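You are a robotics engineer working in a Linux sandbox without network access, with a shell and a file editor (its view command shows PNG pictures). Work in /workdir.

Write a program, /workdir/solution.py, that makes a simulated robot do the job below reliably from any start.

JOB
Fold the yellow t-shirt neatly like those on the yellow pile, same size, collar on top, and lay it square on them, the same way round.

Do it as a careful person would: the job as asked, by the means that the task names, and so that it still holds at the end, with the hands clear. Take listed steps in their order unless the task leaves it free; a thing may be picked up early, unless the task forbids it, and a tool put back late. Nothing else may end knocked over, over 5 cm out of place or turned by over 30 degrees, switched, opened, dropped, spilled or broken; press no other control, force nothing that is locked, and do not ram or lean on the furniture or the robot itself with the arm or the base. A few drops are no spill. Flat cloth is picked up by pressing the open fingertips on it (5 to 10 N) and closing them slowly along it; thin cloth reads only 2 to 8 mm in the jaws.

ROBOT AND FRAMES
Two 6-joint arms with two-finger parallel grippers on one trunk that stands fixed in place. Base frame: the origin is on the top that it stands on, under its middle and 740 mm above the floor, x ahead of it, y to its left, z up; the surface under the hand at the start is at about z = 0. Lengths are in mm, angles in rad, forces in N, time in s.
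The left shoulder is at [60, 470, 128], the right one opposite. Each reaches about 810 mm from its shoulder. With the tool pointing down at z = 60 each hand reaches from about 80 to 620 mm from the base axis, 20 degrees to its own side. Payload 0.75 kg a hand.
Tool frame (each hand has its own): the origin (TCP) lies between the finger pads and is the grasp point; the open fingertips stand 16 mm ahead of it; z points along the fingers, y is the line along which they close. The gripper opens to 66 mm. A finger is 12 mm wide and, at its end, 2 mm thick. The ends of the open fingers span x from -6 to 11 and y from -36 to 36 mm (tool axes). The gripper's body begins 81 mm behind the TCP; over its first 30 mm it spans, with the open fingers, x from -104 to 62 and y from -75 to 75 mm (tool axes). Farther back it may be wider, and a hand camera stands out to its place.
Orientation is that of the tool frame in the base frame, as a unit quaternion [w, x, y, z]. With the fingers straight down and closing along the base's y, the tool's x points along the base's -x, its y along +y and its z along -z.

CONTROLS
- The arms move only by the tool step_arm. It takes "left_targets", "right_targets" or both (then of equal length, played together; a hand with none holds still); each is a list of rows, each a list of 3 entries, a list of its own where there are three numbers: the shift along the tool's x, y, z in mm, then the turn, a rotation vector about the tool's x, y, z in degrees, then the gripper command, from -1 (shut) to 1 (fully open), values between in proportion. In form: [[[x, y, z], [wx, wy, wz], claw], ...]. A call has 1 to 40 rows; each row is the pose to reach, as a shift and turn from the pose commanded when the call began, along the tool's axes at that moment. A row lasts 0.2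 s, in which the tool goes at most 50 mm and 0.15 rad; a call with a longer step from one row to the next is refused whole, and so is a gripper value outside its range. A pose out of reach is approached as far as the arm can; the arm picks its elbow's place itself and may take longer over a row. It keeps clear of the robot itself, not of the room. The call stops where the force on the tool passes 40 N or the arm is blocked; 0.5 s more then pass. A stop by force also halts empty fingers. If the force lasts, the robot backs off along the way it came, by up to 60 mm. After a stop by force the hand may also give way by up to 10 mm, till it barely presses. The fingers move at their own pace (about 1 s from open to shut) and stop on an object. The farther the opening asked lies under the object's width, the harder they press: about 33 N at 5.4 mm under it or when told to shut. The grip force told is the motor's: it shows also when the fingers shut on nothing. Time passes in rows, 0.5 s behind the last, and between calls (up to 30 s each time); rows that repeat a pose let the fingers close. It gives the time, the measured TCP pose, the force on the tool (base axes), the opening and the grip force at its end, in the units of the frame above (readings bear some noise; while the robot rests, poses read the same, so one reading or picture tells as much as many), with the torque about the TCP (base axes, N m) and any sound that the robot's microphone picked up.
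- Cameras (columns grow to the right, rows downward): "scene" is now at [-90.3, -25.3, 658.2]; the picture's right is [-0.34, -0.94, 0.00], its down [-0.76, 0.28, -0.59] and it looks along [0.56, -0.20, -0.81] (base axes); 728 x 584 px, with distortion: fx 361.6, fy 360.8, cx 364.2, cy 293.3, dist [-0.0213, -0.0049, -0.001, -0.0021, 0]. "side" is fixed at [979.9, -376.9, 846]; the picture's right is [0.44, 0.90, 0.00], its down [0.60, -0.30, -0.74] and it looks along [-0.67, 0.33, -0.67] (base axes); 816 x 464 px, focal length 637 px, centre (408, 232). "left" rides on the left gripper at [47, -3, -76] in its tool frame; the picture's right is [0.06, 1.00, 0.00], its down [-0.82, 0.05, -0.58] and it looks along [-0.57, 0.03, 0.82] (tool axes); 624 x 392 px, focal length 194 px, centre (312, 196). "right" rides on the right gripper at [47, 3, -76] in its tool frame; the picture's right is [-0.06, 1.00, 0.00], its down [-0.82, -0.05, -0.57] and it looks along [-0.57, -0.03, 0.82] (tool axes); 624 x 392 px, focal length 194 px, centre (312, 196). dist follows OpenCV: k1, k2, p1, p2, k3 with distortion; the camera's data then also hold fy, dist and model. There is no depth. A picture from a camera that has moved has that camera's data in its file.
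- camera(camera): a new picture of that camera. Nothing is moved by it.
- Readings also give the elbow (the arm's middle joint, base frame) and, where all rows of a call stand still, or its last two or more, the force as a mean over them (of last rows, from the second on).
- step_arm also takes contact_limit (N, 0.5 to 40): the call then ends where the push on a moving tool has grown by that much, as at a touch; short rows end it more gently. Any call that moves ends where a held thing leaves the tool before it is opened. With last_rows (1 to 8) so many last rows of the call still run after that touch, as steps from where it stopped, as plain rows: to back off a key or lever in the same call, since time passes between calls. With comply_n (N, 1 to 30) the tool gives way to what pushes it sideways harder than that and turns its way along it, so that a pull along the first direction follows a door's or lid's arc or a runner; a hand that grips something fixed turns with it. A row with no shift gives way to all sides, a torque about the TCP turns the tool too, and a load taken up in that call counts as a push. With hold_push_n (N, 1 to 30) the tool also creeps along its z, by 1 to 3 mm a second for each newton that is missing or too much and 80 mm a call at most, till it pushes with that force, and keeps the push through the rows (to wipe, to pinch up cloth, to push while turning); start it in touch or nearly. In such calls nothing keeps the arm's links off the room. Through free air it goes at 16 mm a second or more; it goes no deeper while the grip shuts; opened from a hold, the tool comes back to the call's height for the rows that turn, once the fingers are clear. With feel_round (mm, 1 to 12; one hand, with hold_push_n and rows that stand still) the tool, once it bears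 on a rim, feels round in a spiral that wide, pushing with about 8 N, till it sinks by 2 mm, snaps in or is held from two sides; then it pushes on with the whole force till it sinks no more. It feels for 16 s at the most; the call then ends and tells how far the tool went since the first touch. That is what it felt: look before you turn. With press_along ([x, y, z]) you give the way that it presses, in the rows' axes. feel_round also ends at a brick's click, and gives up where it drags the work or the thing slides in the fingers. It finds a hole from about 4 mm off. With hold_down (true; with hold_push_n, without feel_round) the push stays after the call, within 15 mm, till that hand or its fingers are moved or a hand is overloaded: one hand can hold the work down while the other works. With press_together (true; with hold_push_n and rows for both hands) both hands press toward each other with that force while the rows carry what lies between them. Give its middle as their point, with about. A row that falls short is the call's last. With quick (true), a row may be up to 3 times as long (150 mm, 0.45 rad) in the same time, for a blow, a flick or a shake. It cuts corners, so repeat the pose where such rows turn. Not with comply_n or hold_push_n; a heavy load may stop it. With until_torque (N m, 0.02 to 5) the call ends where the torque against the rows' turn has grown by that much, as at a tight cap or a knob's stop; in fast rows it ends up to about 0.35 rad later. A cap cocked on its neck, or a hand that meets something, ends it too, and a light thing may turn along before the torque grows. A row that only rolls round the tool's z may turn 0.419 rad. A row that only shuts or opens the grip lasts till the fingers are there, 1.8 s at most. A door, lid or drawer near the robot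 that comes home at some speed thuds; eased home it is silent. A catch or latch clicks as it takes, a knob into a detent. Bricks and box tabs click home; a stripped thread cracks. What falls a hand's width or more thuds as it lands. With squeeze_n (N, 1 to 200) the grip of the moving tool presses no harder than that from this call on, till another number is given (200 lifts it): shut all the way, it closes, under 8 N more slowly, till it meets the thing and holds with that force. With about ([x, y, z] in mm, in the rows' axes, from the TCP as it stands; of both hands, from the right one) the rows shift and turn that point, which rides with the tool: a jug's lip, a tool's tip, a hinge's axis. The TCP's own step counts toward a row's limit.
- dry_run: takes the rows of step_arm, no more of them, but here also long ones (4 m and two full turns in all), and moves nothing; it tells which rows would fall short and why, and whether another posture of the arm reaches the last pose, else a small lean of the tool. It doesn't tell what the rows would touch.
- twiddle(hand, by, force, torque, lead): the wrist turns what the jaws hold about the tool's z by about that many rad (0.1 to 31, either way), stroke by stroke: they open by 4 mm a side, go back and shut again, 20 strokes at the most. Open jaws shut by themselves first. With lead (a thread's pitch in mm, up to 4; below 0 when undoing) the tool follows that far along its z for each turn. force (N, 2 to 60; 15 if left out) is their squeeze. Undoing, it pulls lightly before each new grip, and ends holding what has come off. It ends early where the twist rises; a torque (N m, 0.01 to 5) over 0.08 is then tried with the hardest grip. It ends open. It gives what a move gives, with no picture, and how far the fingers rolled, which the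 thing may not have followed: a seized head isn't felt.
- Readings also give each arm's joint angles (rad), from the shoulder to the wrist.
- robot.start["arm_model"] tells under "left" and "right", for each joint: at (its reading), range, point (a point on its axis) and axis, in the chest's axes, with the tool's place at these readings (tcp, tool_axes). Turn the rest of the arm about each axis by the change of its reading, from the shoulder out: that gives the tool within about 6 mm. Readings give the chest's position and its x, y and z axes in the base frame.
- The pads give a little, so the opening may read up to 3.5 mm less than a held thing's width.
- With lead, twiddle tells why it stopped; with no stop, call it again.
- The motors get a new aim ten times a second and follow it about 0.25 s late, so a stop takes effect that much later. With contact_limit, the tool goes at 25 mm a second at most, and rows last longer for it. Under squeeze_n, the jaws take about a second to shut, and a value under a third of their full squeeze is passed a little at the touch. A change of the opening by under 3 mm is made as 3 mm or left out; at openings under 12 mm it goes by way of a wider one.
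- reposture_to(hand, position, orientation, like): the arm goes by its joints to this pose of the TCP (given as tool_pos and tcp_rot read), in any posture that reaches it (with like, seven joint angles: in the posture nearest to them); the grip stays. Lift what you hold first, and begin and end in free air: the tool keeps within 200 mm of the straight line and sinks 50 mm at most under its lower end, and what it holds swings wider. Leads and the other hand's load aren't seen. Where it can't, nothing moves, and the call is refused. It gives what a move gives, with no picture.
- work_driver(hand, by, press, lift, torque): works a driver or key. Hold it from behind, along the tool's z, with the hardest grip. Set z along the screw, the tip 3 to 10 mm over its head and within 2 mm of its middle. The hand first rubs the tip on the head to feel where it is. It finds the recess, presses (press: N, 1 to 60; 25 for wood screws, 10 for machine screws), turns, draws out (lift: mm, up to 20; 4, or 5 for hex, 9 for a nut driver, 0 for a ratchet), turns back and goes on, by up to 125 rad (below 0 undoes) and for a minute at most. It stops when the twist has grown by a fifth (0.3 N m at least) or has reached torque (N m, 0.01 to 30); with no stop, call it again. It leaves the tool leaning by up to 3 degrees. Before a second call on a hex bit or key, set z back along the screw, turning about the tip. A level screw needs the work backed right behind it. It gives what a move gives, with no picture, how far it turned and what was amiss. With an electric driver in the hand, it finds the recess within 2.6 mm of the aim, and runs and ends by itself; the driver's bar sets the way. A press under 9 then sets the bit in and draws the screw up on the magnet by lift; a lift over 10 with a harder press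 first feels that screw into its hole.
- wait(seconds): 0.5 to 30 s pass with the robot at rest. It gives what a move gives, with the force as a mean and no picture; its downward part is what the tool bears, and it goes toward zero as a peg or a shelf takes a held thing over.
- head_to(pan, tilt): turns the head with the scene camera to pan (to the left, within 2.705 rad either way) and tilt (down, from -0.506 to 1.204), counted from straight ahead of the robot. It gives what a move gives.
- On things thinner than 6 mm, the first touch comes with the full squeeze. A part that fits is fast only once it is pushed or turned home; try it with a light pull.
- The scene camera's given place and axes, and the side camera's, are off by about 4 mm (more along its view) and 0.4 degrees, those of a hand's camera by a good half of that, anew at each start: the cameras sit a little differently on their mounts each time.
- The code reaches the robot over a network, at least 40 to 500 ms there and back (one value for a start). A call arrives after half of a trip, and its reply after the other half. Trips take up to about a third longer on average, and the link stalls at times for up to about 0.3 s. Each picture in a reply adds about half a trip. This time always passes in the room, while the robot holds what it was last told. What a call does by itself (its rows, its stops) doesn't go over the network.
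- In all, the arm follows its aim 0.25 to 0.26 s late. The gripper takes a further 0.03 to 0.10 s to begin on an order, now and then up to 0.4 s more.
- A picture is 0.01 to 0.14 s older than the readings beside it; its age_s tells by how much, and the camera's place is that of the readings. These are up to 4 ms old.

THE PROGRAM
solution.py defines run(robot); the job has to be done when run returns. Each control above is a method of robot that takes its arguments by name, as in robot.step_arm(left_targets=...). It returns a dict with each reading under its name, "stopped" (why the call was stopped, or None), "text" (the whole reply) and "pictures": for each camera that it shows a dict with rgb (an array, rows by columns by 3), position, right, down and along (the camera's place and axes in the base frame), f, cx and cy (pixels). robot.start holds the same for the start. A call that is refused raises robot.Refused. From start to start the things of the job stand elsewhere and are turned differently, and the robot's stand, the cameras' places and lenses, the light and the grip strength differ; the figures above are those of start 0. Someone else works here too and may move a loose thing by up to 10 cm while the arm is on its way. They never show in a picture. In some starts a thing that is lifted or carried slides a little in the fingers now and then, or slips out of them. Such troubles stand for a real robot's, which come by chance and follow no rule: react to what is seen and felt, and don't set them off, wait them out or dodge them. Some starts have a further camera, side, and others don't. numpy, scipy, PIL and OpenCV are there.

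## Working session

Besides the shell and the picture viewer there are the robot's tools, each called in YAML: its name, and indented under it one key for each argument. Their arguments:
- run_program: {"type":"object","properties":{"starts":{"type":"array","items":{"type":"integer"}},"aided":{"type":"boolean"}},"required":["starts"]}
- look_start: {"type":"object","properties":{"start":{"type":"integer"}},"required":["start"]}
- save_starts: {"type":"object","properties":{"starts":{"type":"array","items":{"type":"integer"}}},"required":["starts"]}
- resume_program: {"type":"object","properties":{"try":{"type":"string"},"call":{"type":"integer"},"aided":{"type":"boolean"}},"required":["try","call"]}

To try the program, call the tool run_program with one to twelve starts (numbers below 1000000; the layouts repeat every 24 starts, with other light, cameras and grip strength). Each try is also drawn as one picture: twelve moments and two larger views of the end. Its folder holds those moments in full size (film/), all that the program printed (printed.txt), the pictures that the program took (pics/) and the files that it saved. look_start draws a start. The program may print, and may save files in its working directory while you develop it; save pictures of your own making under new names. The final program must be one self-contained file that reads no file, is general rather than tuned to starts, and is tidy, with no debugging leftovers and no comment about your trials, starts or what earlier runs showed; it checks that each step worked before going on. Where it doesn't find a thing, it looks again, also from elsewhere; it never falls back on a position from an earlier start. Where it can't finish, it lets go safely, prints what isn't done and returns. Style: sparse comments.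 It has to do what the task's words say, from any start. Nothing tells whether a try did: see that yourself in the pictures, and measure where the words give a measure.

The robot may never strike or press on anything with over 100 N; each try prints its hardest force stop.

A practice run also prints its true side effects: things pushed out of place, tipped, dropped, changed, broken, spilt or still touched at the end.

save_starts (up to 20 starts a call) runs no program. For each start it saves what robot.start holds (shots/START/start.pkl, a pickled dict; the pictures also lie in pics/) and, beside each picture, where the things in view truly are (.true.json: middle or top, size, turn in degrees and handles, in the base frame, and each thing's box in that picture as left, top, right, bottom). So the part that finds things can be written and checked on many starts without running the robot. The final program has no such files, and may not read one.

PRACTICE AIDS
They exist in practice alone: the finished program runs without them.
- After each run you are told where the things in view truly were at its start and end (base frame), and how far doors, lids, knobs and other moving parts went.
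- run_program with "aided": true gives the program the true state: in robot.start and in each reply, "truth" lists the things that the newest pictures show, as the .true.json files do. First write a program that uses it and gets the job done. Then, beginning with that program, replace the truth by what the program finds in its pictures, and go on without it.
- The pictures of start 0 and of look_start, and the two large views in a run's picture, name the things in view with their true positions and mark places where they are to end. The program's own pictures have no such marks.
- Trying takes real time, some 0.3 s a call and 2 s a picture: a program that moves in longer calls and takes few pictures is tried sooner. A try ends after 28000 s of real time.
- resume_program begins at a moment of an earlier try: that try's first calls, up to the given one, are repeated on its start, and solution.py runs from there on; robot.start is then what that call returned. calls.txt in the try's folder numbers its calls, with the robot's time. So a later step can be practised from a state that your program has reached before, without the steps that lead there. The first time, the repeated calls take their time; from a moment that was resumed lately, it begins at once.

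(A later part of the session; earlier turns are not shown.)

```bash
cd /workdir/dev; cat k.py; echo -----; cat fake.py; echo -----; cat tv.py; echo ----; cat tips.py; echo ----; cat zm.py; cat lg.sh all.sh seq.sh; ls ../runs/019_start4 ../runs/019_start4/film; bash lg.sh 019_start4 | cut -c1-170
```

```text
from fake import *
exec(open('h1.py').read())
R=Fake(); J=Job(R); J.park(); R.report()
J.slide(Frame((262,-20),70),Frame((310,-125),15)); R.report(1)
b=Frame((310,-125),15)
for P in Frame((282,263),-9),Frame((215,247),23),Frame((374,592),4):
  J.scoop(b.moved(0,12,65),82); trial(J,b.moved(0,12),P.moved(0,12)); R.report(1)
-----
import sys; sys.path.insert(0,'/workdir/dev')
import vis
exec(''.join(open(f'/workdir/dev/m_{n}.py').read() for n in ('motion','vision','task')))
np.set_printoptions(precision=0,suppress=True,linewidth=200)
class Fake:
    class Refused(Exception): pass
    def __init__(s,n=1):
        s.start=vis.start(n); s.r=dict(s.start); s.stat={}
        s.p={h:(np.array(s.r[h+'_tool_pos']),Rotation.from_quat(np.roll(s.r[h+'_tcp_rot'],-1)).as_matrix()) for h in SIDE}
    def head_to(s,**k): return s.r
    def camera(s,camera): return s.start
    def step_arm(s,quick=False,**k):
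        f=sys._getframe(3)
        while f.f_code.co_name in ('carry','press','touch','pinch'): f=f.f_back
        for h in SIDE:
            p0,R0=s.p[h]; last=None
            for d,w,g in k.get(h+'_targets',[]):
                p=p0+R0@d; R=R0@Rotation.from_rotvec(w,degrees=True).as_matrix(); s.p[h]=(p,R)
                arm=wrist(h,p+16*R[:,2],R); a=arm_angles(arm); e=Rotation.from_matrix(forearm(a)[1].T@R).as_euler('ZYZ')
                q=np.degrees(np.r_[a,e]); dq=0 if last is None else np.abs(q-last).max(); last=q
                s.stat.setdefault((f.f_code.co_name,h),[]).append(np.r_[q,np.linalg.norm(arm),dq,quick])
                s.r[h+'_tool_pos']=p; s.r[h+'_tcp_rot']=np.roll(Rotation.from_matrix(R).as_quat(),1); s.r[h+'_opening']=max(7,g*33+33)
                s.r[h+'_contact_force']=[0,0,max(0,-(p+16*R[:,2])[2]+abs(R[2,1])*(g*33+33)/2)]
        return s.r
    def report(s,all=False):
        for k,v in s.stat.items():
            v=np.array(v); lo,hi=v.min(0),v.max(0)
            bad=hi[1]>79 or hi[2]>160 or max(-lo[3],hi[3],-lo[5],hi[5])>170 or hi[4]>122 or lo[4]<12 or hi[7]>25
            if all or bad: print('BAD' if bad else '   ',k,len(v),lo[:7],hi)
        s.stat={}
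-----
import sys,time,json; sys.path.insert(0,'/workdir/dev')
import vis
exec(open('/workdir/dev/m_motion.py').read()+open('/workdir/dev/m_vision.py').read())
def truth(s):
    T={}
    for cam in ('scene','side','left','right'):
        try:
            for t in json.load(open(f'/workdir/shots/{s}/pics/000_{cam}.true.json'))['things']: T[t['name']+str(t['centre'][2]>20)]=t
        except Exception as e: pass
    return T['yellow t-shirtFalse'],T['folded yellow t-shirtTrue'],T.get('folded yellow t-shirtFalse')
----
from tv import *
import pickle,glob,sys
ims=[]
for r in sys.argv[1:]:
  for f in sorted(glob.glob(f'/workdir/runs/{r}*/view*.pkl')):
    tag,c,P=pickle.load(open(f,'rb'))
    for h,(tip,rot,op) in P.items():
        if tip[2]>100: continue
        q=project(c,np.array([tip+s*op/2*rot[:,1] for s in (-1,1)])); m=q.mean(0); s=4; W=310
        im=cv2.warpAffine(c['rgb'],np.array([[s,0,W/2-s*m[0]],[0,s,W/2-s*m[1]]]),(W,W),flags=cv2.INTER_CUBIC)
        for p in q: cv2.drawMarker(im,tuple(((p-m)*s+W/2).round().astype(int)),(255,0,0),cv2.MARKER_CROSS,9,1)
        k=np.linalg.norm(project(c,tip+[0,10,0])-project(c,tip))*s; cv2.line(im,(5,10),(5+int(k),10),(0,255,0),2)
        cv2.putText(im,f'{r} {f[-6:-4]} {h}',(5,W-8),0,.6,(255,0,255),2); ims.append(im)
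vis.sheet(ims,6,'/workdir/tmp/a.png')
----
# usage: zm.py run cols names: N:x,y,z,r  crop around a base point ; tN:x,y,z,r top view
import sys,glob
from vis import *
d=sorted(glob.glob(f'/workdir/runs/{sys.argv[1]}*'))[0]+'/pics/'
ims=[]; cols=int(sys.argv[2]); W=min(640,1900//cols)
for a in sys.argv[3:]:
    n,*q=a.split(':')
    if q: x,y,z,r=map(float,q[0].split(','))
    c=load(glob.glob(d+f"{int(n.lstrip('t')):03d}_*.png")[0])
    if n[0]=='t': im=top(c,z,xr=(x-r,x+r),yr=(y-r,y+r),s=2*r/W)
    else:
        p=project(c,[x,y,z]); k=c['f']*r/(np.array([x,y,z])-c['position']).dot(c['along']); s=W/2/k
        im=cv2.warpAffine(c['rgb'],np.array([[s,0,W/2-s*p[0]],[0,s,W*.4-s*p[1]]]),(W,int(W*.8)),flags=cv2.INTER_CUBIC)
    cv2.putText(im,n,(5,im.shape[0]-8),0,.7,(255,0,255),2); ims.append(im)
sheet(ims,cols,'/workdir/tmp/a.png')
d=$(ls -d /workdir/runs/$1* | head -1); date; ls $d/pics/*.png | xargs -n1 basename | sed 's/.png//' | xargs; cat $d/log.txt | cut -c1-220 | grep -v "${2:-^park}" | sed 's/  */ /g; s/\[ /[/g; s/, /,/g'
cd /workdir/dev; python3 sh.py $1 ${2:-4} ${3:-480} $(ls ../runs/$1*/pics/*.png | xargs -n1 basename | grep -v ^000 | sed 's/\(.*\)_scene.png/c\1/; s/_.*png//' | xargs | sed 's/c\([0-9]*\)$/t\1/')
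# seq.sh RUN cols x,y,z,r cam [first] [last] ; final top view appended
cd /workdir/dev; S=$(ls ../runs/$1*/pics/*_$4.png | xargs -n1 basename | cut -c1-3 | awk -v a=${5:-1} -v b=${6:-999} '$1+0>=a && $1+0<=b' | sed "s/$/:$3/"); L=$(ls ../runs/$1*/pics/*scene.png | tail -1 | xargs basename | cut -c1-3); python3 zm.py $1 $2 $S t$L:$(echo $3 | awk -F, '{print $1","$2",6,"$4}')
../runs/019_start4:
calls.txt
film
film.png
hover.txt
log.txt
pics
printed.txt
solution.py
view01.pkl
view02.pkl
view03.pkl
view04.pkl
view05.pkl
view06.pkl

../runs/019_start4/film:
00_90s.png
01_95s.png
02_107s.png
03_117s.png
04_123s.png
05_128s.png
06_132s.png
07_138s.png
08_143s.png
09_149s.png
10_155s.png
11_158s.png
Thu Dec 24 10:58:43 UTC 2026
088_scene 090_scene 095_scene 096_side 098_scene 107_scene 108_side 110_side 111_scene 113_side 114_scene 116_side 117_scene 119_side 120_scene 122_side 123_scene 125_sid
bundle <[261.7 -21. ] 68.0> [210. 173.9] [-34.3 -3.6] ([(-90,-89,82),(0,-85,87),(80,-90,88)],'u',[(-70,-101,101),(0,-106,104),(70,-106,111)])
touch t99.1 w17 | r [262 -21 22] e[-3 -2 -3] F[2 3 6] op 59.7 0 
 T [[295,54,2],[310,52,1],[233,11,9],[310,-44,1],[301,71,17]] 38.0
press t100.8 w38 | r [262 -21 -6] e[-2 3 14] F[-2 -4 20] op 62.1 0 
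 T [[299,55,2],[309,53,1],[235,15,6],[311,-42,1],[301,72,22]] 39.0
slide t104.2 w71 | r [310 -125 -6] e[0 9 15] F[6 16 14] op 62.1 0 
 T [[389,-100,2],[393,-106,1],[319,-75,7],[322,-170,1],[404,-92,21]] 37.0
 T [[389,-107,2],[393,-115,1],[318,-81,9],[320,-176,1],[406,-97,17]] 36.0
bundle <[302.1 -121. ] 15.0> [208.6 169.3] [-29.3 -3.1] ([(-90,-88,81),(0,-83,87),(80,-86,85)],'u',[(-70,-101,103),(0,-103,106),(70,-107,107)])
scoop t110.2 w87 | l [314 -27 40] e[-1 5 8] F[2 -2 5] op 66.1 0 
scoop t111.2 w90 | l [314 -27 26] e[-1 4 8] F[2 0 5] op 66.1 0 
scoop t112.0 w91 | l [314 -27 22] e[-2 3 8] F[3 1 5] op 66.1 0 
scoop t112.7 w92 | l [314 -27 18] e[-1 3 10] F[0 1 8] op 65.8 0 
scoop t113.9 w93 | l [311 -43 22] e[0 2 9] F[-8 12 4] op 66.1 0 
scoop t116.9 w110 | l [293 -144 22] e[-1 5 8] F[-8 15 5] op 66.1 0 
 T [[382,-151,2],[386,-159,2],[309,-132,9],[314,-222,1],[397,-141,15]] 39.0
scoop t118.6 w125 | l [297 -126 14] e[2 4 2] F[8 -16 -4] op 7.0 18 
 T [[384,-149,1],[389,-158,1],[313,-125,17],[314,-220,1],[398,-138,10]] 45.0
scoop t119.4 w131 | l [297 -126 14] e[2 4 2] F[8 -15 -5] op 7.0 18 
lay t122.7 w163 | l [319 -183 190] e[0 4 3] F[13 -21 1] op 6.7 18 
 T [[374,-150,126],[394,-153,121],[330,-179,190],[307,-180,76],[386,-144,138]] 224.0
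lay t126.0 w193 | l [264 150 190] e[-3 4 2] F[11 -14 3] op 6.7 18 
 T [[324,163,126],[336,142,112],[267,151,184],[250,185,76],[334,153,138]] 230.0
lay t128.1 w223 | l [275 219 114] e[-2 4 5] F[12 -11 1] op 6.7 18 
 T [[335,231,51],[343,197,56],[279,221,110],[250,199,43],[348,197,68]] 156.0
lay t129.6 w251 | l [282 264 72] e[-3 3 4] F[11 -8 0] op 6.7 18 
 T [[337,235,43],[343,212,43],[286,263,66],[250,199,43],[360,215,45]] 113.0
lay t132.3 w290 | l [283 274 58] e[-2 3 4] F[2 -1 5] op 6.7 17 
 T [[337,235,43],[344,212,43],[292,264,59],[250,199,43],[361,218,43]] 90.0
lay t135.2 w327 | l [264 150 190] e[-2 2 4] F[-10 11 -6] op 6.7 18 
 T [[321,162,130],[336,139,107],[268,149,183],[239,168,76],[335,146,139]] 232.0
lay t138.2 w355 | l [296 160 190] e[-5 4 3] F[3 -12 3] op 6.7 17 
 T [[353,135,135],[368,125,114],[301,163,180],[315,200,83],[281,98,115]] 219.0
lay t140.9 w381 | l [264 150 190] e[-1 6 3] F[12 -15 4] op 6.7 17 
 T [[323,167,129],[337,159,106],[267,156,180],[243,181,77],[335,106,142]] 228.0
lay t143.0 w405 | l [275 219 114] e[-4 4 4] F[12 -12 1] op 6.4 17 
 T [[325,231,47],[333,180,58],[276,221,104],[241,199,43],[353,185,80]] 153.0
lay t144.5 w422 | l [282 264 72] e[-4 3 4] F[12 -11 -2] op 6.4 17 
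 T [[325,228,45],[333,195,49],[284,264,61],[241,199,43],[359,214,43]] 111.0
lay t147.3 w455 | l [283 274 58] e[-2 3 4] F[2 -1 5] op 6.4 17 
 T [[325,227,43],[334,196,48],[289,260,56],[241,199,43],[361,217,43]] 87.0
lay t148.7 w470 | l [283 274 70] e[-4 3 -1] F[9 -1 -8] op 44.4 0 
lay t150.4 w487 | l [347 289 70] e[-3 3 5] F[-13 -1 2] op 44.4 0 
lay t154.5 w500 | l [449 359 142] e[-4 4 0] F[0 0 -8] op 44.4 0 
```

View /workdir/runs/019_start4/film.png

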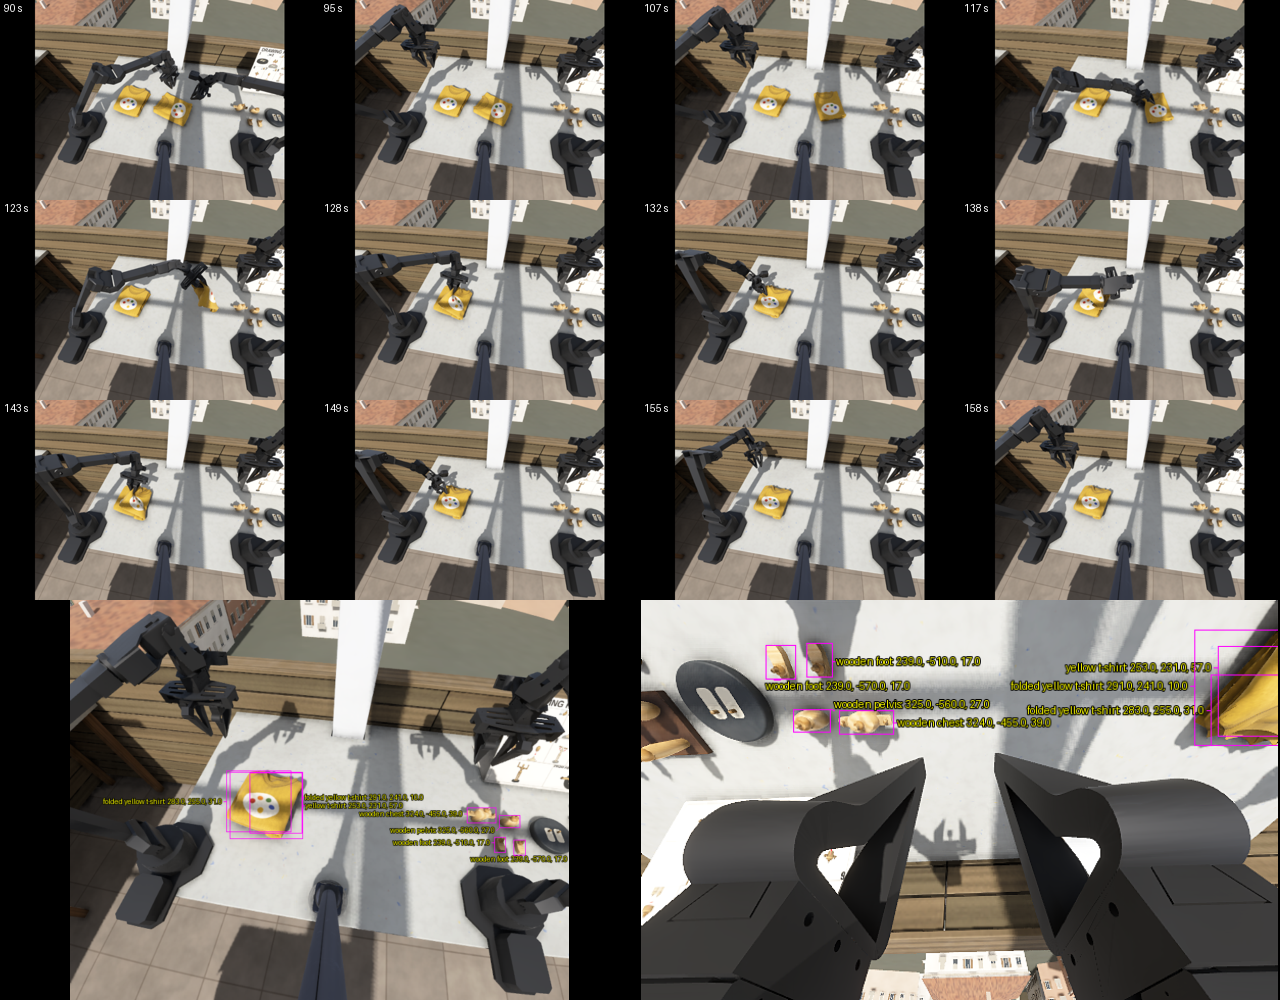

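```bash
cd /workdir/dev; ls ../runs/019_start4/pics/*.png | xargs -n1 basename | xargs; python3 zm.py 019 4 096:300,-120,15,170 098:300,-100,15,170 107:300,-120,15,170 108:300,-120,15,170 113:264,150,130,170 116:275,220,80,170 119:275,240,60,170 122:275,240,60,170
```

```text
088_scene.png 090_scene.png 095_scene.png 096_side.png 098_scene.png 107_scene.png 108_side.png 110_side.png 111_scene.png 113_side.png 114_scene.png 116_side.png 117_scene.png 119_side.png 120_scene.png 122_side.png 123_scene.png 125_side.png 126_scene.png 128_side.png 129_scene.png 131_side.png 132_scene.png 134_side.png 135_scene.png 137_side.png 138_scene.png 140_side.png 141_scene.png 143_side.png 144_scene.png 146_side.png 147_scene.png 149_side.png 150_scene.png 152_scene.png 153_side.png
```

View /workdir/tmp/a.png

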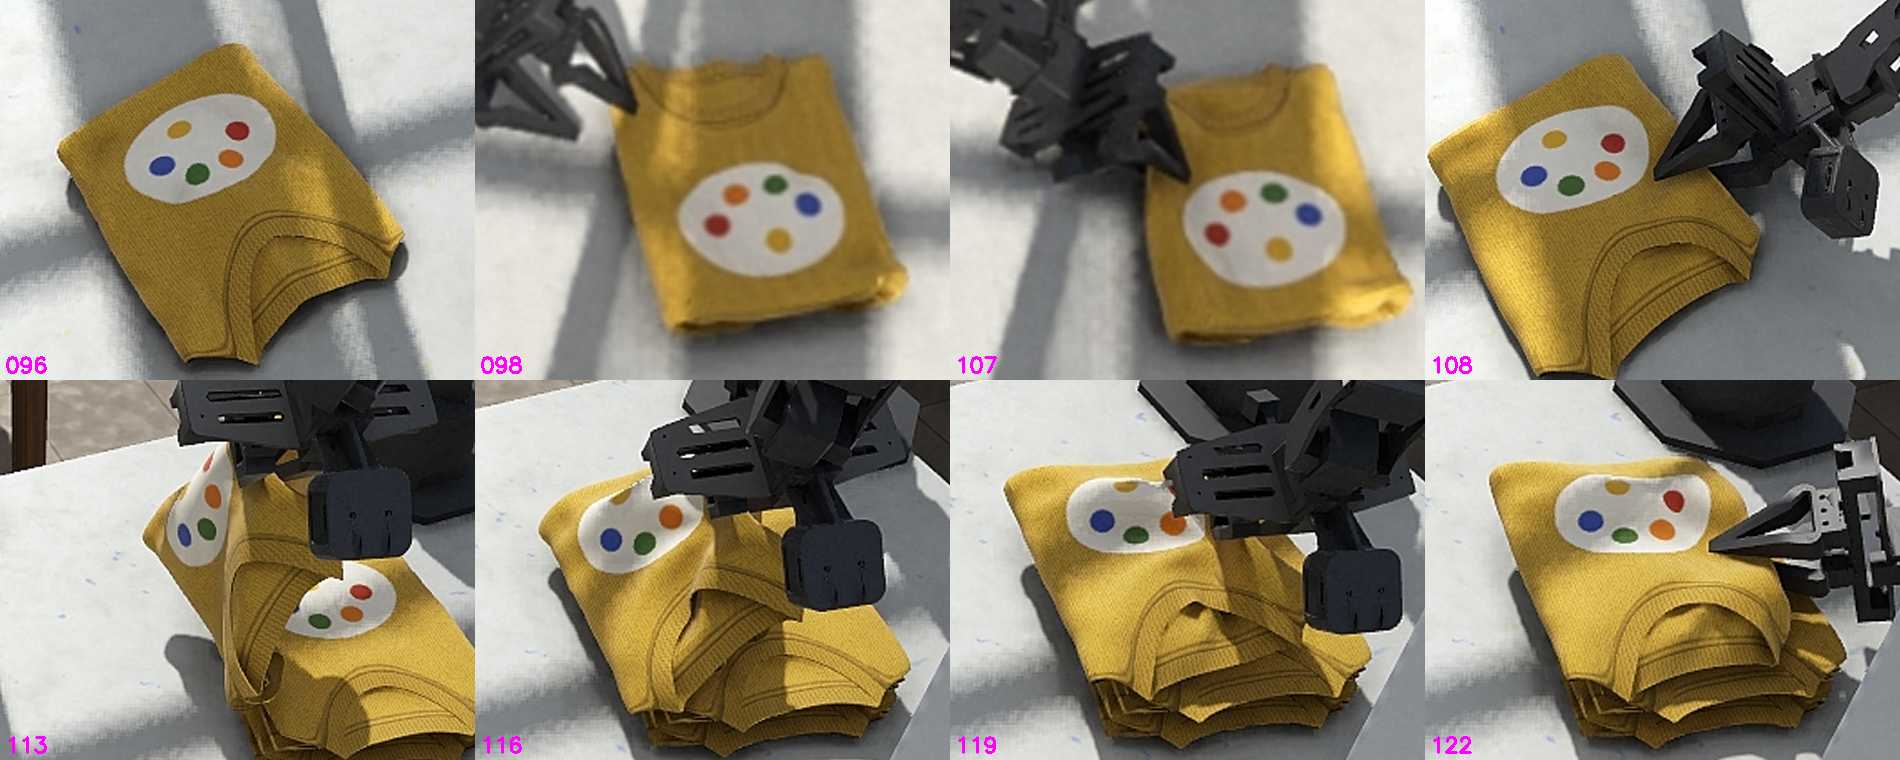

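```bash
cd /workdir/dev; python3 zm.py 019 3 153:275,240,60,170 152:275,240,60,170 t152:275,240,66,170 123:275,240,60,170 117:275,240,60,170 114:265,170,130,170
```

```text
(no output)
```

View /workdir/tmp/a.png

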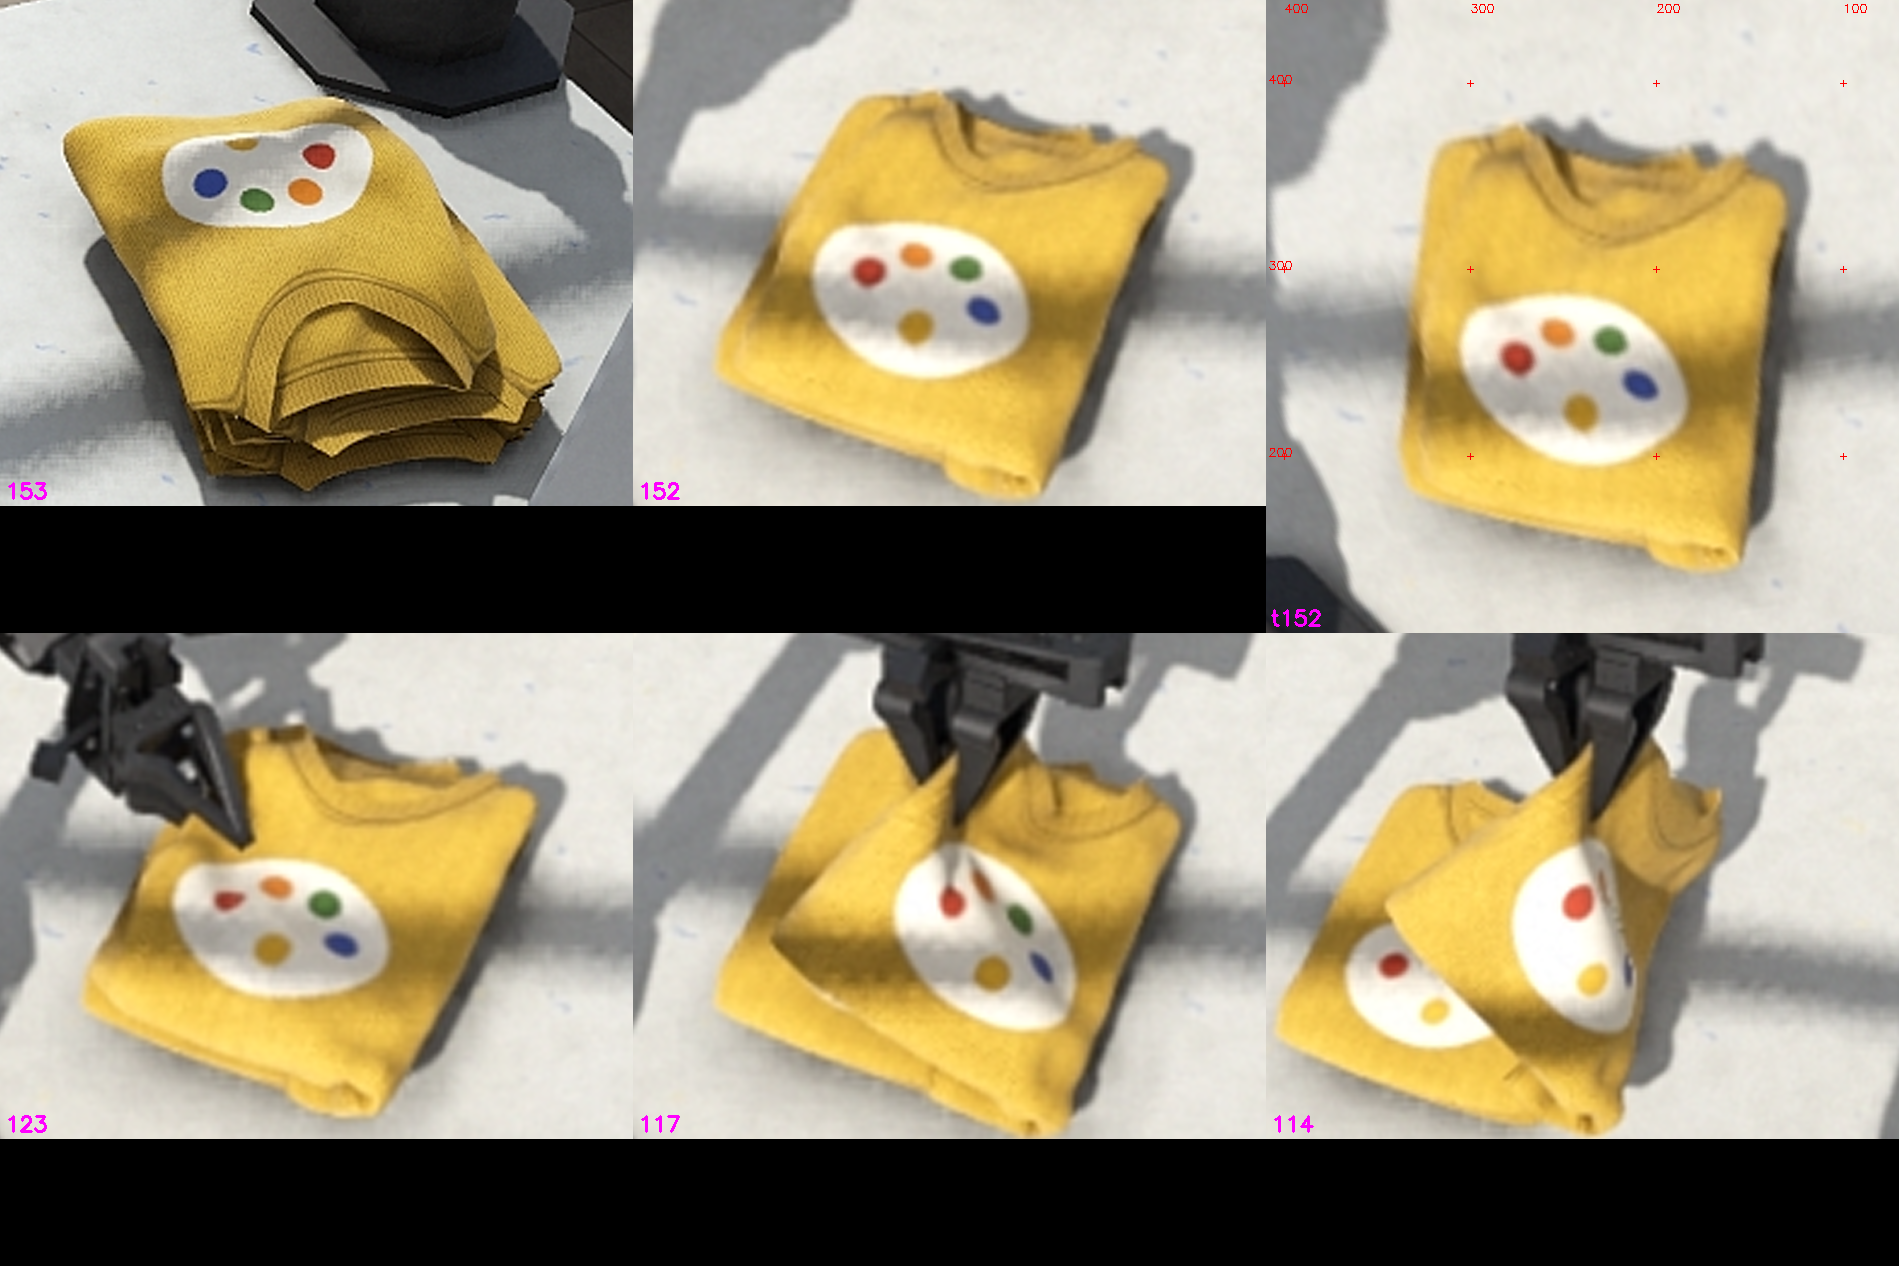

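```bash
cd /workdir/dev; ls ../runs/*/view*.pkl | wc -l; python3 tips.py 012 014 015 017; cat vis.py
```

```text
50
import numpy as np, cv2, json, pickle
from PIL import Image
def project(c,P):
    P=np.asarray(P,float)-np.asarray(c['position'])
    z=P@np.asarray(c['along']); x=P@np.asarray(c['right'])/z; y=P@np.asarray(c['down'])/z
    if c.get('dist') is not None:
        k1,k2,p1,p2,k3=c['dist']; r=x*x+y*y; g=1+k1*r+k2*r*r+k3*r**3
        x,y=x*g+2*p1*x*y+p2*(r+2*x*x), y*g+p1*(r+2*y*y)+2*p2*x*y
        x=np.where(r>3,1e3,x)
    x=np.where(z<=0,1e3,x)
    return np.stack([c['cx']+c['f']*x,c['cy']+c.get('fy',c['f'])*y],-1)
def top(c,z=0,xr=(-150,800),yr=(-600,750),s=1.0,grid=True):
    xs=np.arange(xr[1],xr[0],-s); ys=np.arange(yr[1],yr[0],-s)
    X,Y=np.meshgrid(xs,ys,indexing='ij')
    uv=project(c,np.stack([X,Y,np.full_like(X,z)],-1)).astype(np.float32)
    im=cv2.remap(c['rgb'],uv[...,0]-.5,uv[...,1]-.5,cv2.INTER_CUBIC)
    if grid:
        for x in range(-200,900,100):
            for y in range(-700,900,100):
                p=(int((yr[1]-y)/s),int((xr[1]-x)/s)); cv2.drawMarker(im,p,(255,0,0),cv2.MARKER_CROSS,7,1)
            cv2.putText(im,str(x),(2,int((xr[1]-x)/s)),0,.4,(255,0,0),1)
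        for y in range(-700,900,100): cv2.putText(im,str(y),(int((yr[1]-y)/s),12),0,.4,(255,0,0),1)
    return im
def load(p):
    c=json.load(open(p[:-4]+'.json')); c['rgb']=np.array(Image.open(p).convert('RGB')); return c
def start(s): return pickle.load(open(f'/workdir/shots/{s}/start.pkl','rb'))
def sheet(ims,cols,path,w=None):
    if w: ims=[cv2.resize(i,(w,int(i.shape[0]*w/i.shape[1])),interpolation=cv2.INTER_AREA) for i in ims]
    H=max(i.shape[0] for i in ims); W=max(i.shape[1] for i in ims); rows=-(-len(ims)//cols)
    o=np.zeros((rows*H,cols*W,3),np.uint8)
    for k,i in enumerate(ims): o[k//cols*H:k//cols*H+i.shape[0],k%cols*W:k%cols*W+i.shape[1]]=i
    Image.fromarray(o).save(path)
```

View /workdir/tmp/a.png

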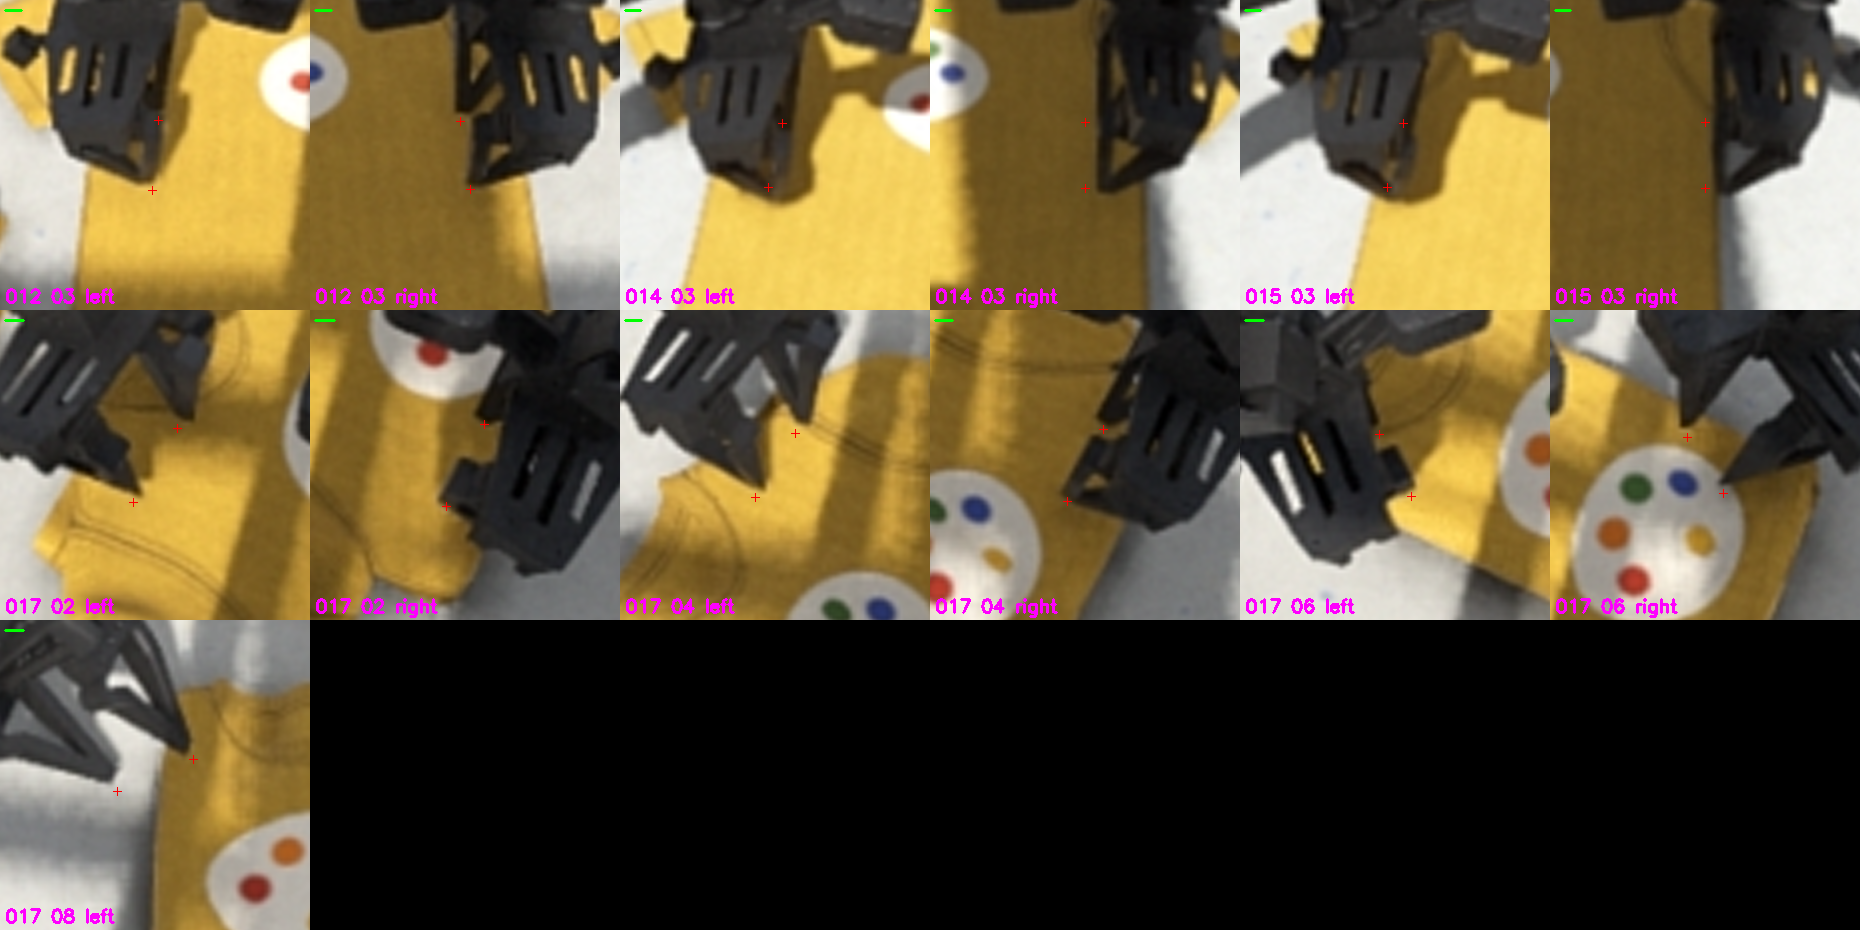

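```bash
cd /workdir/dev; bash lg.sh 012 | sed -n 3,32p | cut -c1-190; echo; bash lg.sh 017 | sed -n 3,62p | cut -c1-190; grep -n "BENCH" ../runs/012_start4/solution.py | head -3
```

```text
 T [[181,100,2],[175,-232,2],[519,-324,3],[528,180,3],[612,-74,2]] 8.0
pile <[288.8 258.1] -9.0> [206.5 186.1]
shirt <[184. -63.8] -1.3> 1.0
touch t7.4 w10 | l [401 53 22] e[-2 -1 4] F[2 -2 4] op 54.2 0 | r [395 -191 22] e[-3 -2 4] F[2 2 5] op 52.8 0 
press t9.8 w17 | l [401 53 -6] e[-1 -3 9] F[3 -4 13] op 54.5 0 | r [395 -191 -6] e[1 1 10] F[-2 -1 16] op 53.1 1 
press t11.1 w26 | l [401 53 -9] e[-1 -4 12] F[4 -3 17] op 53.4 0 
pinch t17.4 w69 | l [401 53 -9] e[-2 -5 12] F[-1 0 12] op 6.7 4 | r [395 -191 -6] e[2 2 9] F[0 0 16] op 5.8 5 
 T [[207,98,2],[206,-236,2],[499,-321,2],[499,180,2],[590,-71,2]] 29.0
fold_hem t20.5 w88 | l [381 128 235] e[0 -2 1] F[0 -1 -8] op 3.5 32 | r [376 -116 235] e[-1 1 4] F[-11 -12 -9] op 3.5 32 
 T [[348,150,42],[351,-150,44],[340,-158,98],[350,179,98],[385,3,41]] 260.0
fold_hem t23.8 w110 | l [244 122 225] e[-1 0 2] F[-3 16 -9] op 3.2 32 | r [473 38 225] e[-2 -1 3] F[-14 -15 -5] op 3.5 32 
 T [[210,115,29],[508,21,33],[504,5,87],[186,114,86],[362,87,34]] 246.0
fold_hem t26.6 w136 | l [191 -24 85] e[2 0 3] F[-2 26 -5] op 3.2 32 | r [420 -107 85] e[-1 1 -4] F[16 13 -1] op 3.5 32 
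 T [[205,100,1],[500,-1,2],[482,-62,1],[156,37,1],[351,77,3]] 106.0
fold_hem t28.3 w145 | l [169 -85 12] e[1 1 5] F[0 4 3] op 3.2 32 | r [398 -168 12] e[-2 0 1] F[14 9 -4] op 3.5 32 
 T [[195,96,2],[496,-18,3],[474,-86,1],[147,20,1],[346,58,5]] 35.0
fold_hem t30.4 w157 | l [169 -85 12] e[1 -2 1] F[0 11 1] op 30.2 0 | r [398 -168 12] e[-2 0 1] F[0 0 1] op 30.4 0 
fold_hem t31.9 w165 | l [160 -108 80] e[0 -3 2] F[3 -33 3] op 30.2 0 | r [390 -192 80] e[-2 0 -4] F[-1 0 -8] op 30.4 0 
half <[210.2 -348.5] 70.5> 0.6475409836065574 [287.1 0.6] ([(235,-167,165),(300,-212,220),(390,-184,182)],'u',[(-70,215,436),(0,214,429),(70,215,436)])

half <[196.8 -348.5] 70.1> ([(235,-169,162),(300,-213,219),(390,-196,186)],'u',[(-70,223,442),(0,222,436),(70,222,444)])
touch t43.5 w12 | l [247 43 22] e[2 -4 6] F[1 -2 5] op 52.2 0 | r [201 -84 22] e[-1 -1 4] F[1 2 6] op 52.5 0 
 T [[195,96,2],[495,-18,3],[474,-87,1],[147,20,1],[347,58,5]] 27.0
press t44.7 w18 | l [247 43 -6] e[1 -3 10] F[1 -2 10] op 52.2 0 | r [201 -84 -6] e[0 3 12] F[0 0 16] op 52.5 0 
press t45.5 w23 | l [247 43 -16] e[2 -6 20] F[1 -1 19] op 52.5 1 | r [201 -84 -10] e[1 5 15] F[0 -1 20] op 52.5 0 
pinch t47.2 w41 | l [247 43 -16] e[2 -7 19] F[-3 5 15] op 5.5 32 | r [201 -84 -10] e[1 7 15] F[1 4 20] op 6.1 32 
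 T [[220,84,2],[478,-28,4],[455,-99,1],[147,19,1],[332,57,5]] 30.0
fold_side t50.2 w69 | l [379 -5 168] e[-4 1 7] F[-14 15 -9] op 5.2 32 | r [333 -132 168] e[-2 2 3] F[-4 -3 -6] op 6.1 32 
 T [[383,28,122],[472,-17,2],[452,-95,1],[344,-40,43],[401,39,112]] 195.0
fold_side t51.4 w85 | l [341 9 135] e[-4 -1 3] F[11 -17 2] op 5.2 32 | r [295 -118 135] e[-3 0 -2] F[8 14 2] op 5.8 32 
 T [[346,39,83],[468,-17,2],[452,-95,1],[308,-29,6],[365,48,74]] 157.0
fold_side t52.6 w97 | l [299 24 100] e[-2 -1 5] F[8 -17 -1] op 5.2 32 | r [253 -103 100] e[-2 -1 4] F[1 4 6] op 5.8 32 
 T [[311,53,50],[469,-17,2],[451,-95,1],[299,-40,1],[342,59,46]] 124.0
fold_side t54.1 w112 | l [261 38 55] e[1 0 5] F[7 -17 -3] op 5.2 32 | r [215 -89 55] e[0 0 3] F[1 4 5] op 5.8 32 
 T [[284,64,7],[469,-17,2],[451,-95,1],[298,-40,1],[327,65,16]] 78.0
fold_side t55.5 w126 | l [214 55 12] e[3 -1 7] F[5 -12 -2] op 5.2 32 | r [168 -72 12] e[4 -2 3] F[1 -5 6] op 6.1 32 
 T [[274,67,2],[446,-7,2],[437,-89,1],[293,-35,1],[299,75,6]] 36.0
fold_side t56.9 w140 | l [214 55 14] e[3 1 3] F[3 -6 -5] op 28.1 0 | r [168 -72 14] e[2 -3 0] F[1 -6 0] op 28.1 0 
fold_side t58.3 w149 | l [186 65 80] e[4 0 2] F[0 -1 -9] op 28.1 0 | r [140 -62 80] e[0 -2 -2] F[-1 0 -9] op 28.1 0 
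third <[142.3 -327. ] 68.8> ([(235,-161,89),(300,-218,94),(390,-187,94)],'u',[(-70,219,435),(0,221,433),(70,221,442)])
touch t66.3 w161 | l [362 1 22] e[2 1 7] F[3 -3 5] op 52.8 0 | r [313 -125 22] e[-1 -1 5] F[2 1 6] op 55.1 0 
press t68.3 w175 | l [362 1 -6] e[1 0 10] F[4 -4 8] op 52.8 0 | r [313 -125 -6] e[2 5 12] F[0 0 14] op 52.2 1 
press t69.6 w186 | l [362 1 -16] e[3 -3 19] F[0 1 14] op 53.1 1 | r [313 -125 -13] e[3 8 19] F[-1 -2 21] op 52.2 1 
 T [[273,65,2],[446,-8,2],[437,-89,1],[292,-35,1],[300,71,6]] 30.0
press t71.0 w199 | l [362 1 -20] e[3 -4 23] F[-9 11 16] op 53.1 1 
press t72.3 w209 | l [362 1 -23] e[3 -5 26] F[-8 11 19] op 53.1 1 
pinch t78.7 w270 | l [362 1 -23] e[3 -8 26] F[-7 7 15] op 8.4 8 | r [313 -125 -13] e[2 9 18] F[-1 -1 19] op 6.4 25 
 T [[290,60,2],[427,0,2],[433,-90,1],[304,-42,1],[327,59,6]] 37.0
fold_side t82.0 w298 | l [190 68 164] e[2 0 3] F[8 -14 1] op 7.5 5 | r [141 -58 164] e[-2 -1 -3] F[1 2 -8] op 6.1 24 
 T [[282,60,4],[209,91,111],[198,29,32],[304,-41,1],[202,108,110]] 196.0
fold_side t83.2 w308 | l [204 62 136] e[1 1 5] F[-10 12 -5] op 7.5 4 | r [155 -64 136] e[0 -3 1] F[0 1 5] op 6.1 24 
 T [[281,60,3],[217,88,85],[203,22,10],[303,-41,1],[209,106,84]] 168.0
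fold_side t84.4 w320 | l [241 48 100] e[3 0 6] F[-11 13 -4] op 7.5 4 | r [192 -78 100] e[1 0 1] F[-1 1 4] op 6.1 24 
 T [[282,60,3],[249,77,51],[206,19,9],[303,-40,1],[230,98,55]] 132.0
fold_side t85.8 w333 | l [290 29 56] e[4 0 8] F[-16 17 -2] op 7.5 5 | r [241 -97 56] e[-1 0 3] F[-10 -7 0] op 6.1 24 
 T [[282,60,2],[292,60,11],[208,19,9],[303,-40,1],[259,88,34]] 89.0
fold_side t87.4 w349 | l [341 9 18] e[4 -1 9] F[-2 0 4] op 7.5 5 | r [293 -117 18] e[1 1 4] F[-11 -7 2] op 6.1 24 
 T [[295,54,1],[313,52,4],[234,11,10],[310,-44,1],[304,69,15]] 53.0
fold_side t88.7 w361 | l [341 9 20] e[5 -1 5] F[11 -12 2] op 28.4 0 | r [293 -117 20] e[2 2 4] F[-6 -4 1] op 28.1 0 
fold_side t90.2 w371 | l [369 -2 80] e[4 -1 9] F[15 -16 -1] op 28.4 0 | r [321 -128 80] e[0 2 0] F[5 2 -6] op 28.1 0 
bundle <[262. -20.4] 69.0> [211. 173.5] [-35. -3.] ([(-90,-88,84),(0,-85,87),(80,-92,87)],'u',[(-70,-103,100),(0,-107,104),(70,-106,108)])
touch t99.1 w385 | l [224 41 22] e[1 2 9] F[1 -2 5] op 40.3 0 | r [300 -81 22] e[-1 0 4] F[2 1 6] op 40.0 0 
press t100.4 w397 | l [224 41 -6] e[3 -3 16] F[-1 1 14] op 40.3 0 | r [300 -81 -6] e[0 4 17] F[-1 -3 21] op 40.3 1 
slide t103.6 w434 | l [348 -59 -6] e[4 -3 15] F[-16 19 4] op 40.3 0 | r [272 -181 -6] e[6 10 16] F[11 10 11] op 40.0 0 
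 T [[389,-113,16],[395,-113,13],[328,-79,10],[312,-153,1],[410,-109,36]] 42.0
 T [[389,-115,11],[393,-116,8],[328,-78,9],[311,-159,1],[411,-112,28]] 39.0
bundle <[301.5 -110.4] 2.0> [211.1 162.1] [-27.3 -4.1] ([(-90,-86,79),(0,-81,80),(80,-78,77)],'u',[(-70,-99,104),(0,-103,116),(70,-109,104)])
scoop t113.1 w455 | l [320 -27 44] e[-2 2 11] F[3 -2 5] op 66.1 0 
scoop t114.2 w459 | l [320 -27 28] e[-2 2 10] F[1 0 5] op 66.1 0 
scoop t115.1 w460 | l [320 -27 24] e[-2 1 8] F[-1 3 5] op 66.1 0 
scoop t115.9 w462 | l [320 -27 20] e[-2 1 8] F[-3 3 6] op 66.1 0 
scoop t116.7 w464 | l [320 -27 16] e[-1 1 11] F[-8 11 11] op 65.5 0 
scoop t118.3 w471 | l [309 -73 16] e[5 1 12] F[-9 16 6] op 65.8 0 
scoop t120.2 w490 | l [297 -126 16] e[5 -1 11] F[-8 21 8] op 65.8 0 
 T [[385,-132,12],[389,-133,10],[324,-106,15],[307,-174,1],[407,-128,28]] 45.0
scoop t122.2 w509 | l [301 -107 14] e[4 0 4] F[10 -15 -7] op 9.6 32 
 T [[385,-127,3],[389,-132,1],[322,-99,27],[307,-175,1],[405,-111,19]] 57.0
scoop t123.0 w518 | l [301 -107 14] e[3 1 3] F[8 -12 -8] op 9.6 32 
lay t125.7 w546 | l [287 -172 197] e[2 0 4] F[8 -21 2] op 9.3 31 
 T [[349,-143,175],[355,-142,172],[297,-163,214],[324,-180,113],[364,-131,208]] 253.0
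271:BENCH = Frame((275, -150), 70)
342:        top = BENCH.moved(245)
346:        self.carry(grips, [(BENCH.moved(215), 180, 20), (BENCH.moved(160), 150, 20), (BENCH.moved(90), 85, 20)])
```

```bash
cd /workdir/dev; ls ../runs/017_start4/pics/*.png | xargs -n1 basename | xargs; bash seq.sh 017 5 330,-50,50,260 scene 20 48
```

```text
032_scene.png 034_scene.png 040_scene.png 042_scene.png 044_scene.png 046_scene.png 048_scene.png 050_scene.png 052_scene.png 054_scene.png 056_scene.png 065_side.png 067_side.png 070_side.png 072_side.png 074_side.png 076_side.png 079_side.png 081_scene.png 082_side.png 084_scene.png 089_scene.png 091_left.png 092_scene.png 094_left.png 096_left.png 098_left.png 100_left.png 102_left.png 105_left.png 107_left.png 109_left.png 111_side.png 114_side.png 116_side.png 118_side.png 120_side.png 123_side.png 125_scene.png 126_side.png
```

View /workdir/tmp/a.png

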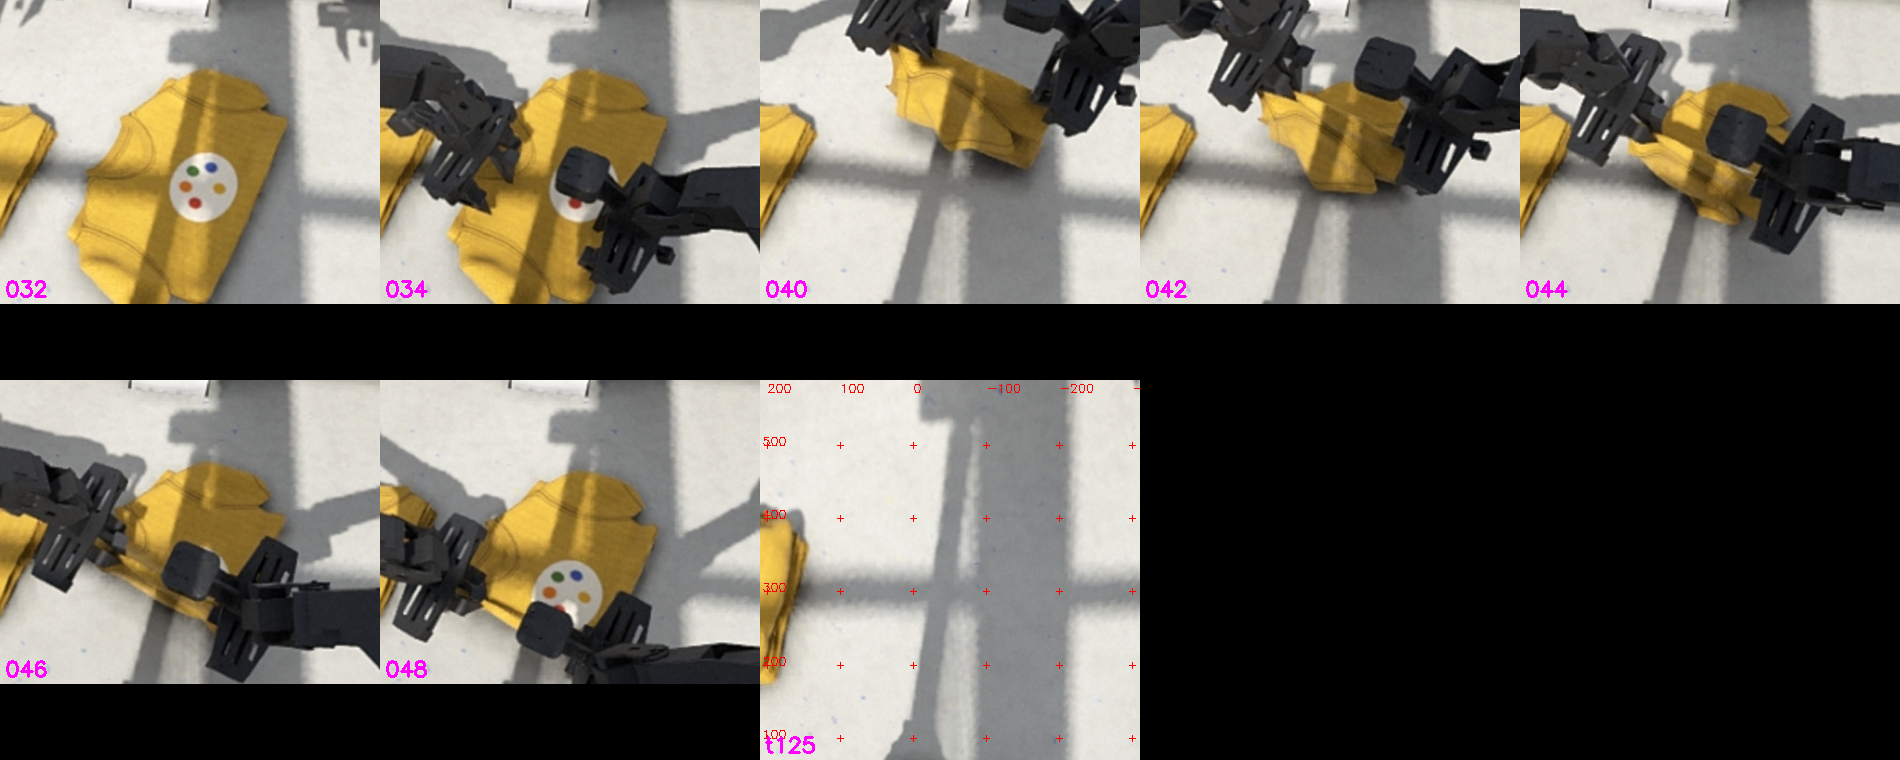

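```bash
cd /workdir/dev; grep -n -i "stop\|force" ../runs/018_start4/log.txt | cut -c1-400 | head; cat ../runs/018_start4/printed.txt | tail -5 | cut -c1-400
cp m_task.py old_task_ctx3.py
```

```text
15:scoop t113.7 w456 | l [311 -32  28] e[0 0 0] F[ 5 -9 -2] op 65.8 0 stopped in row 3 (left hand): the force on the tool passed its limit at 40 N (the readings are from after the stop); the commanded pose is now the measured one
16:    ['stops so far: 1, the hardest at 40 N', 'stopped in row 3 (left hand): the force on the tool passed its limit at 40 N (the readings are from after the stop); the commanded pose is now the measured one']
    try: _play(s,targets,hands)
         ~~~~~^^^^^^^^^^^^^^^^^
  File "solution.py", line 156, in play
    raise Trouble(f'a move ended early ({why})')
<run_path>.Trouble: a move ended early (stopped in row 3 (left hand): the force on the tool passed its limit at 40 N (the readings are from after the stop); the commanded pose is now the measured one)
```

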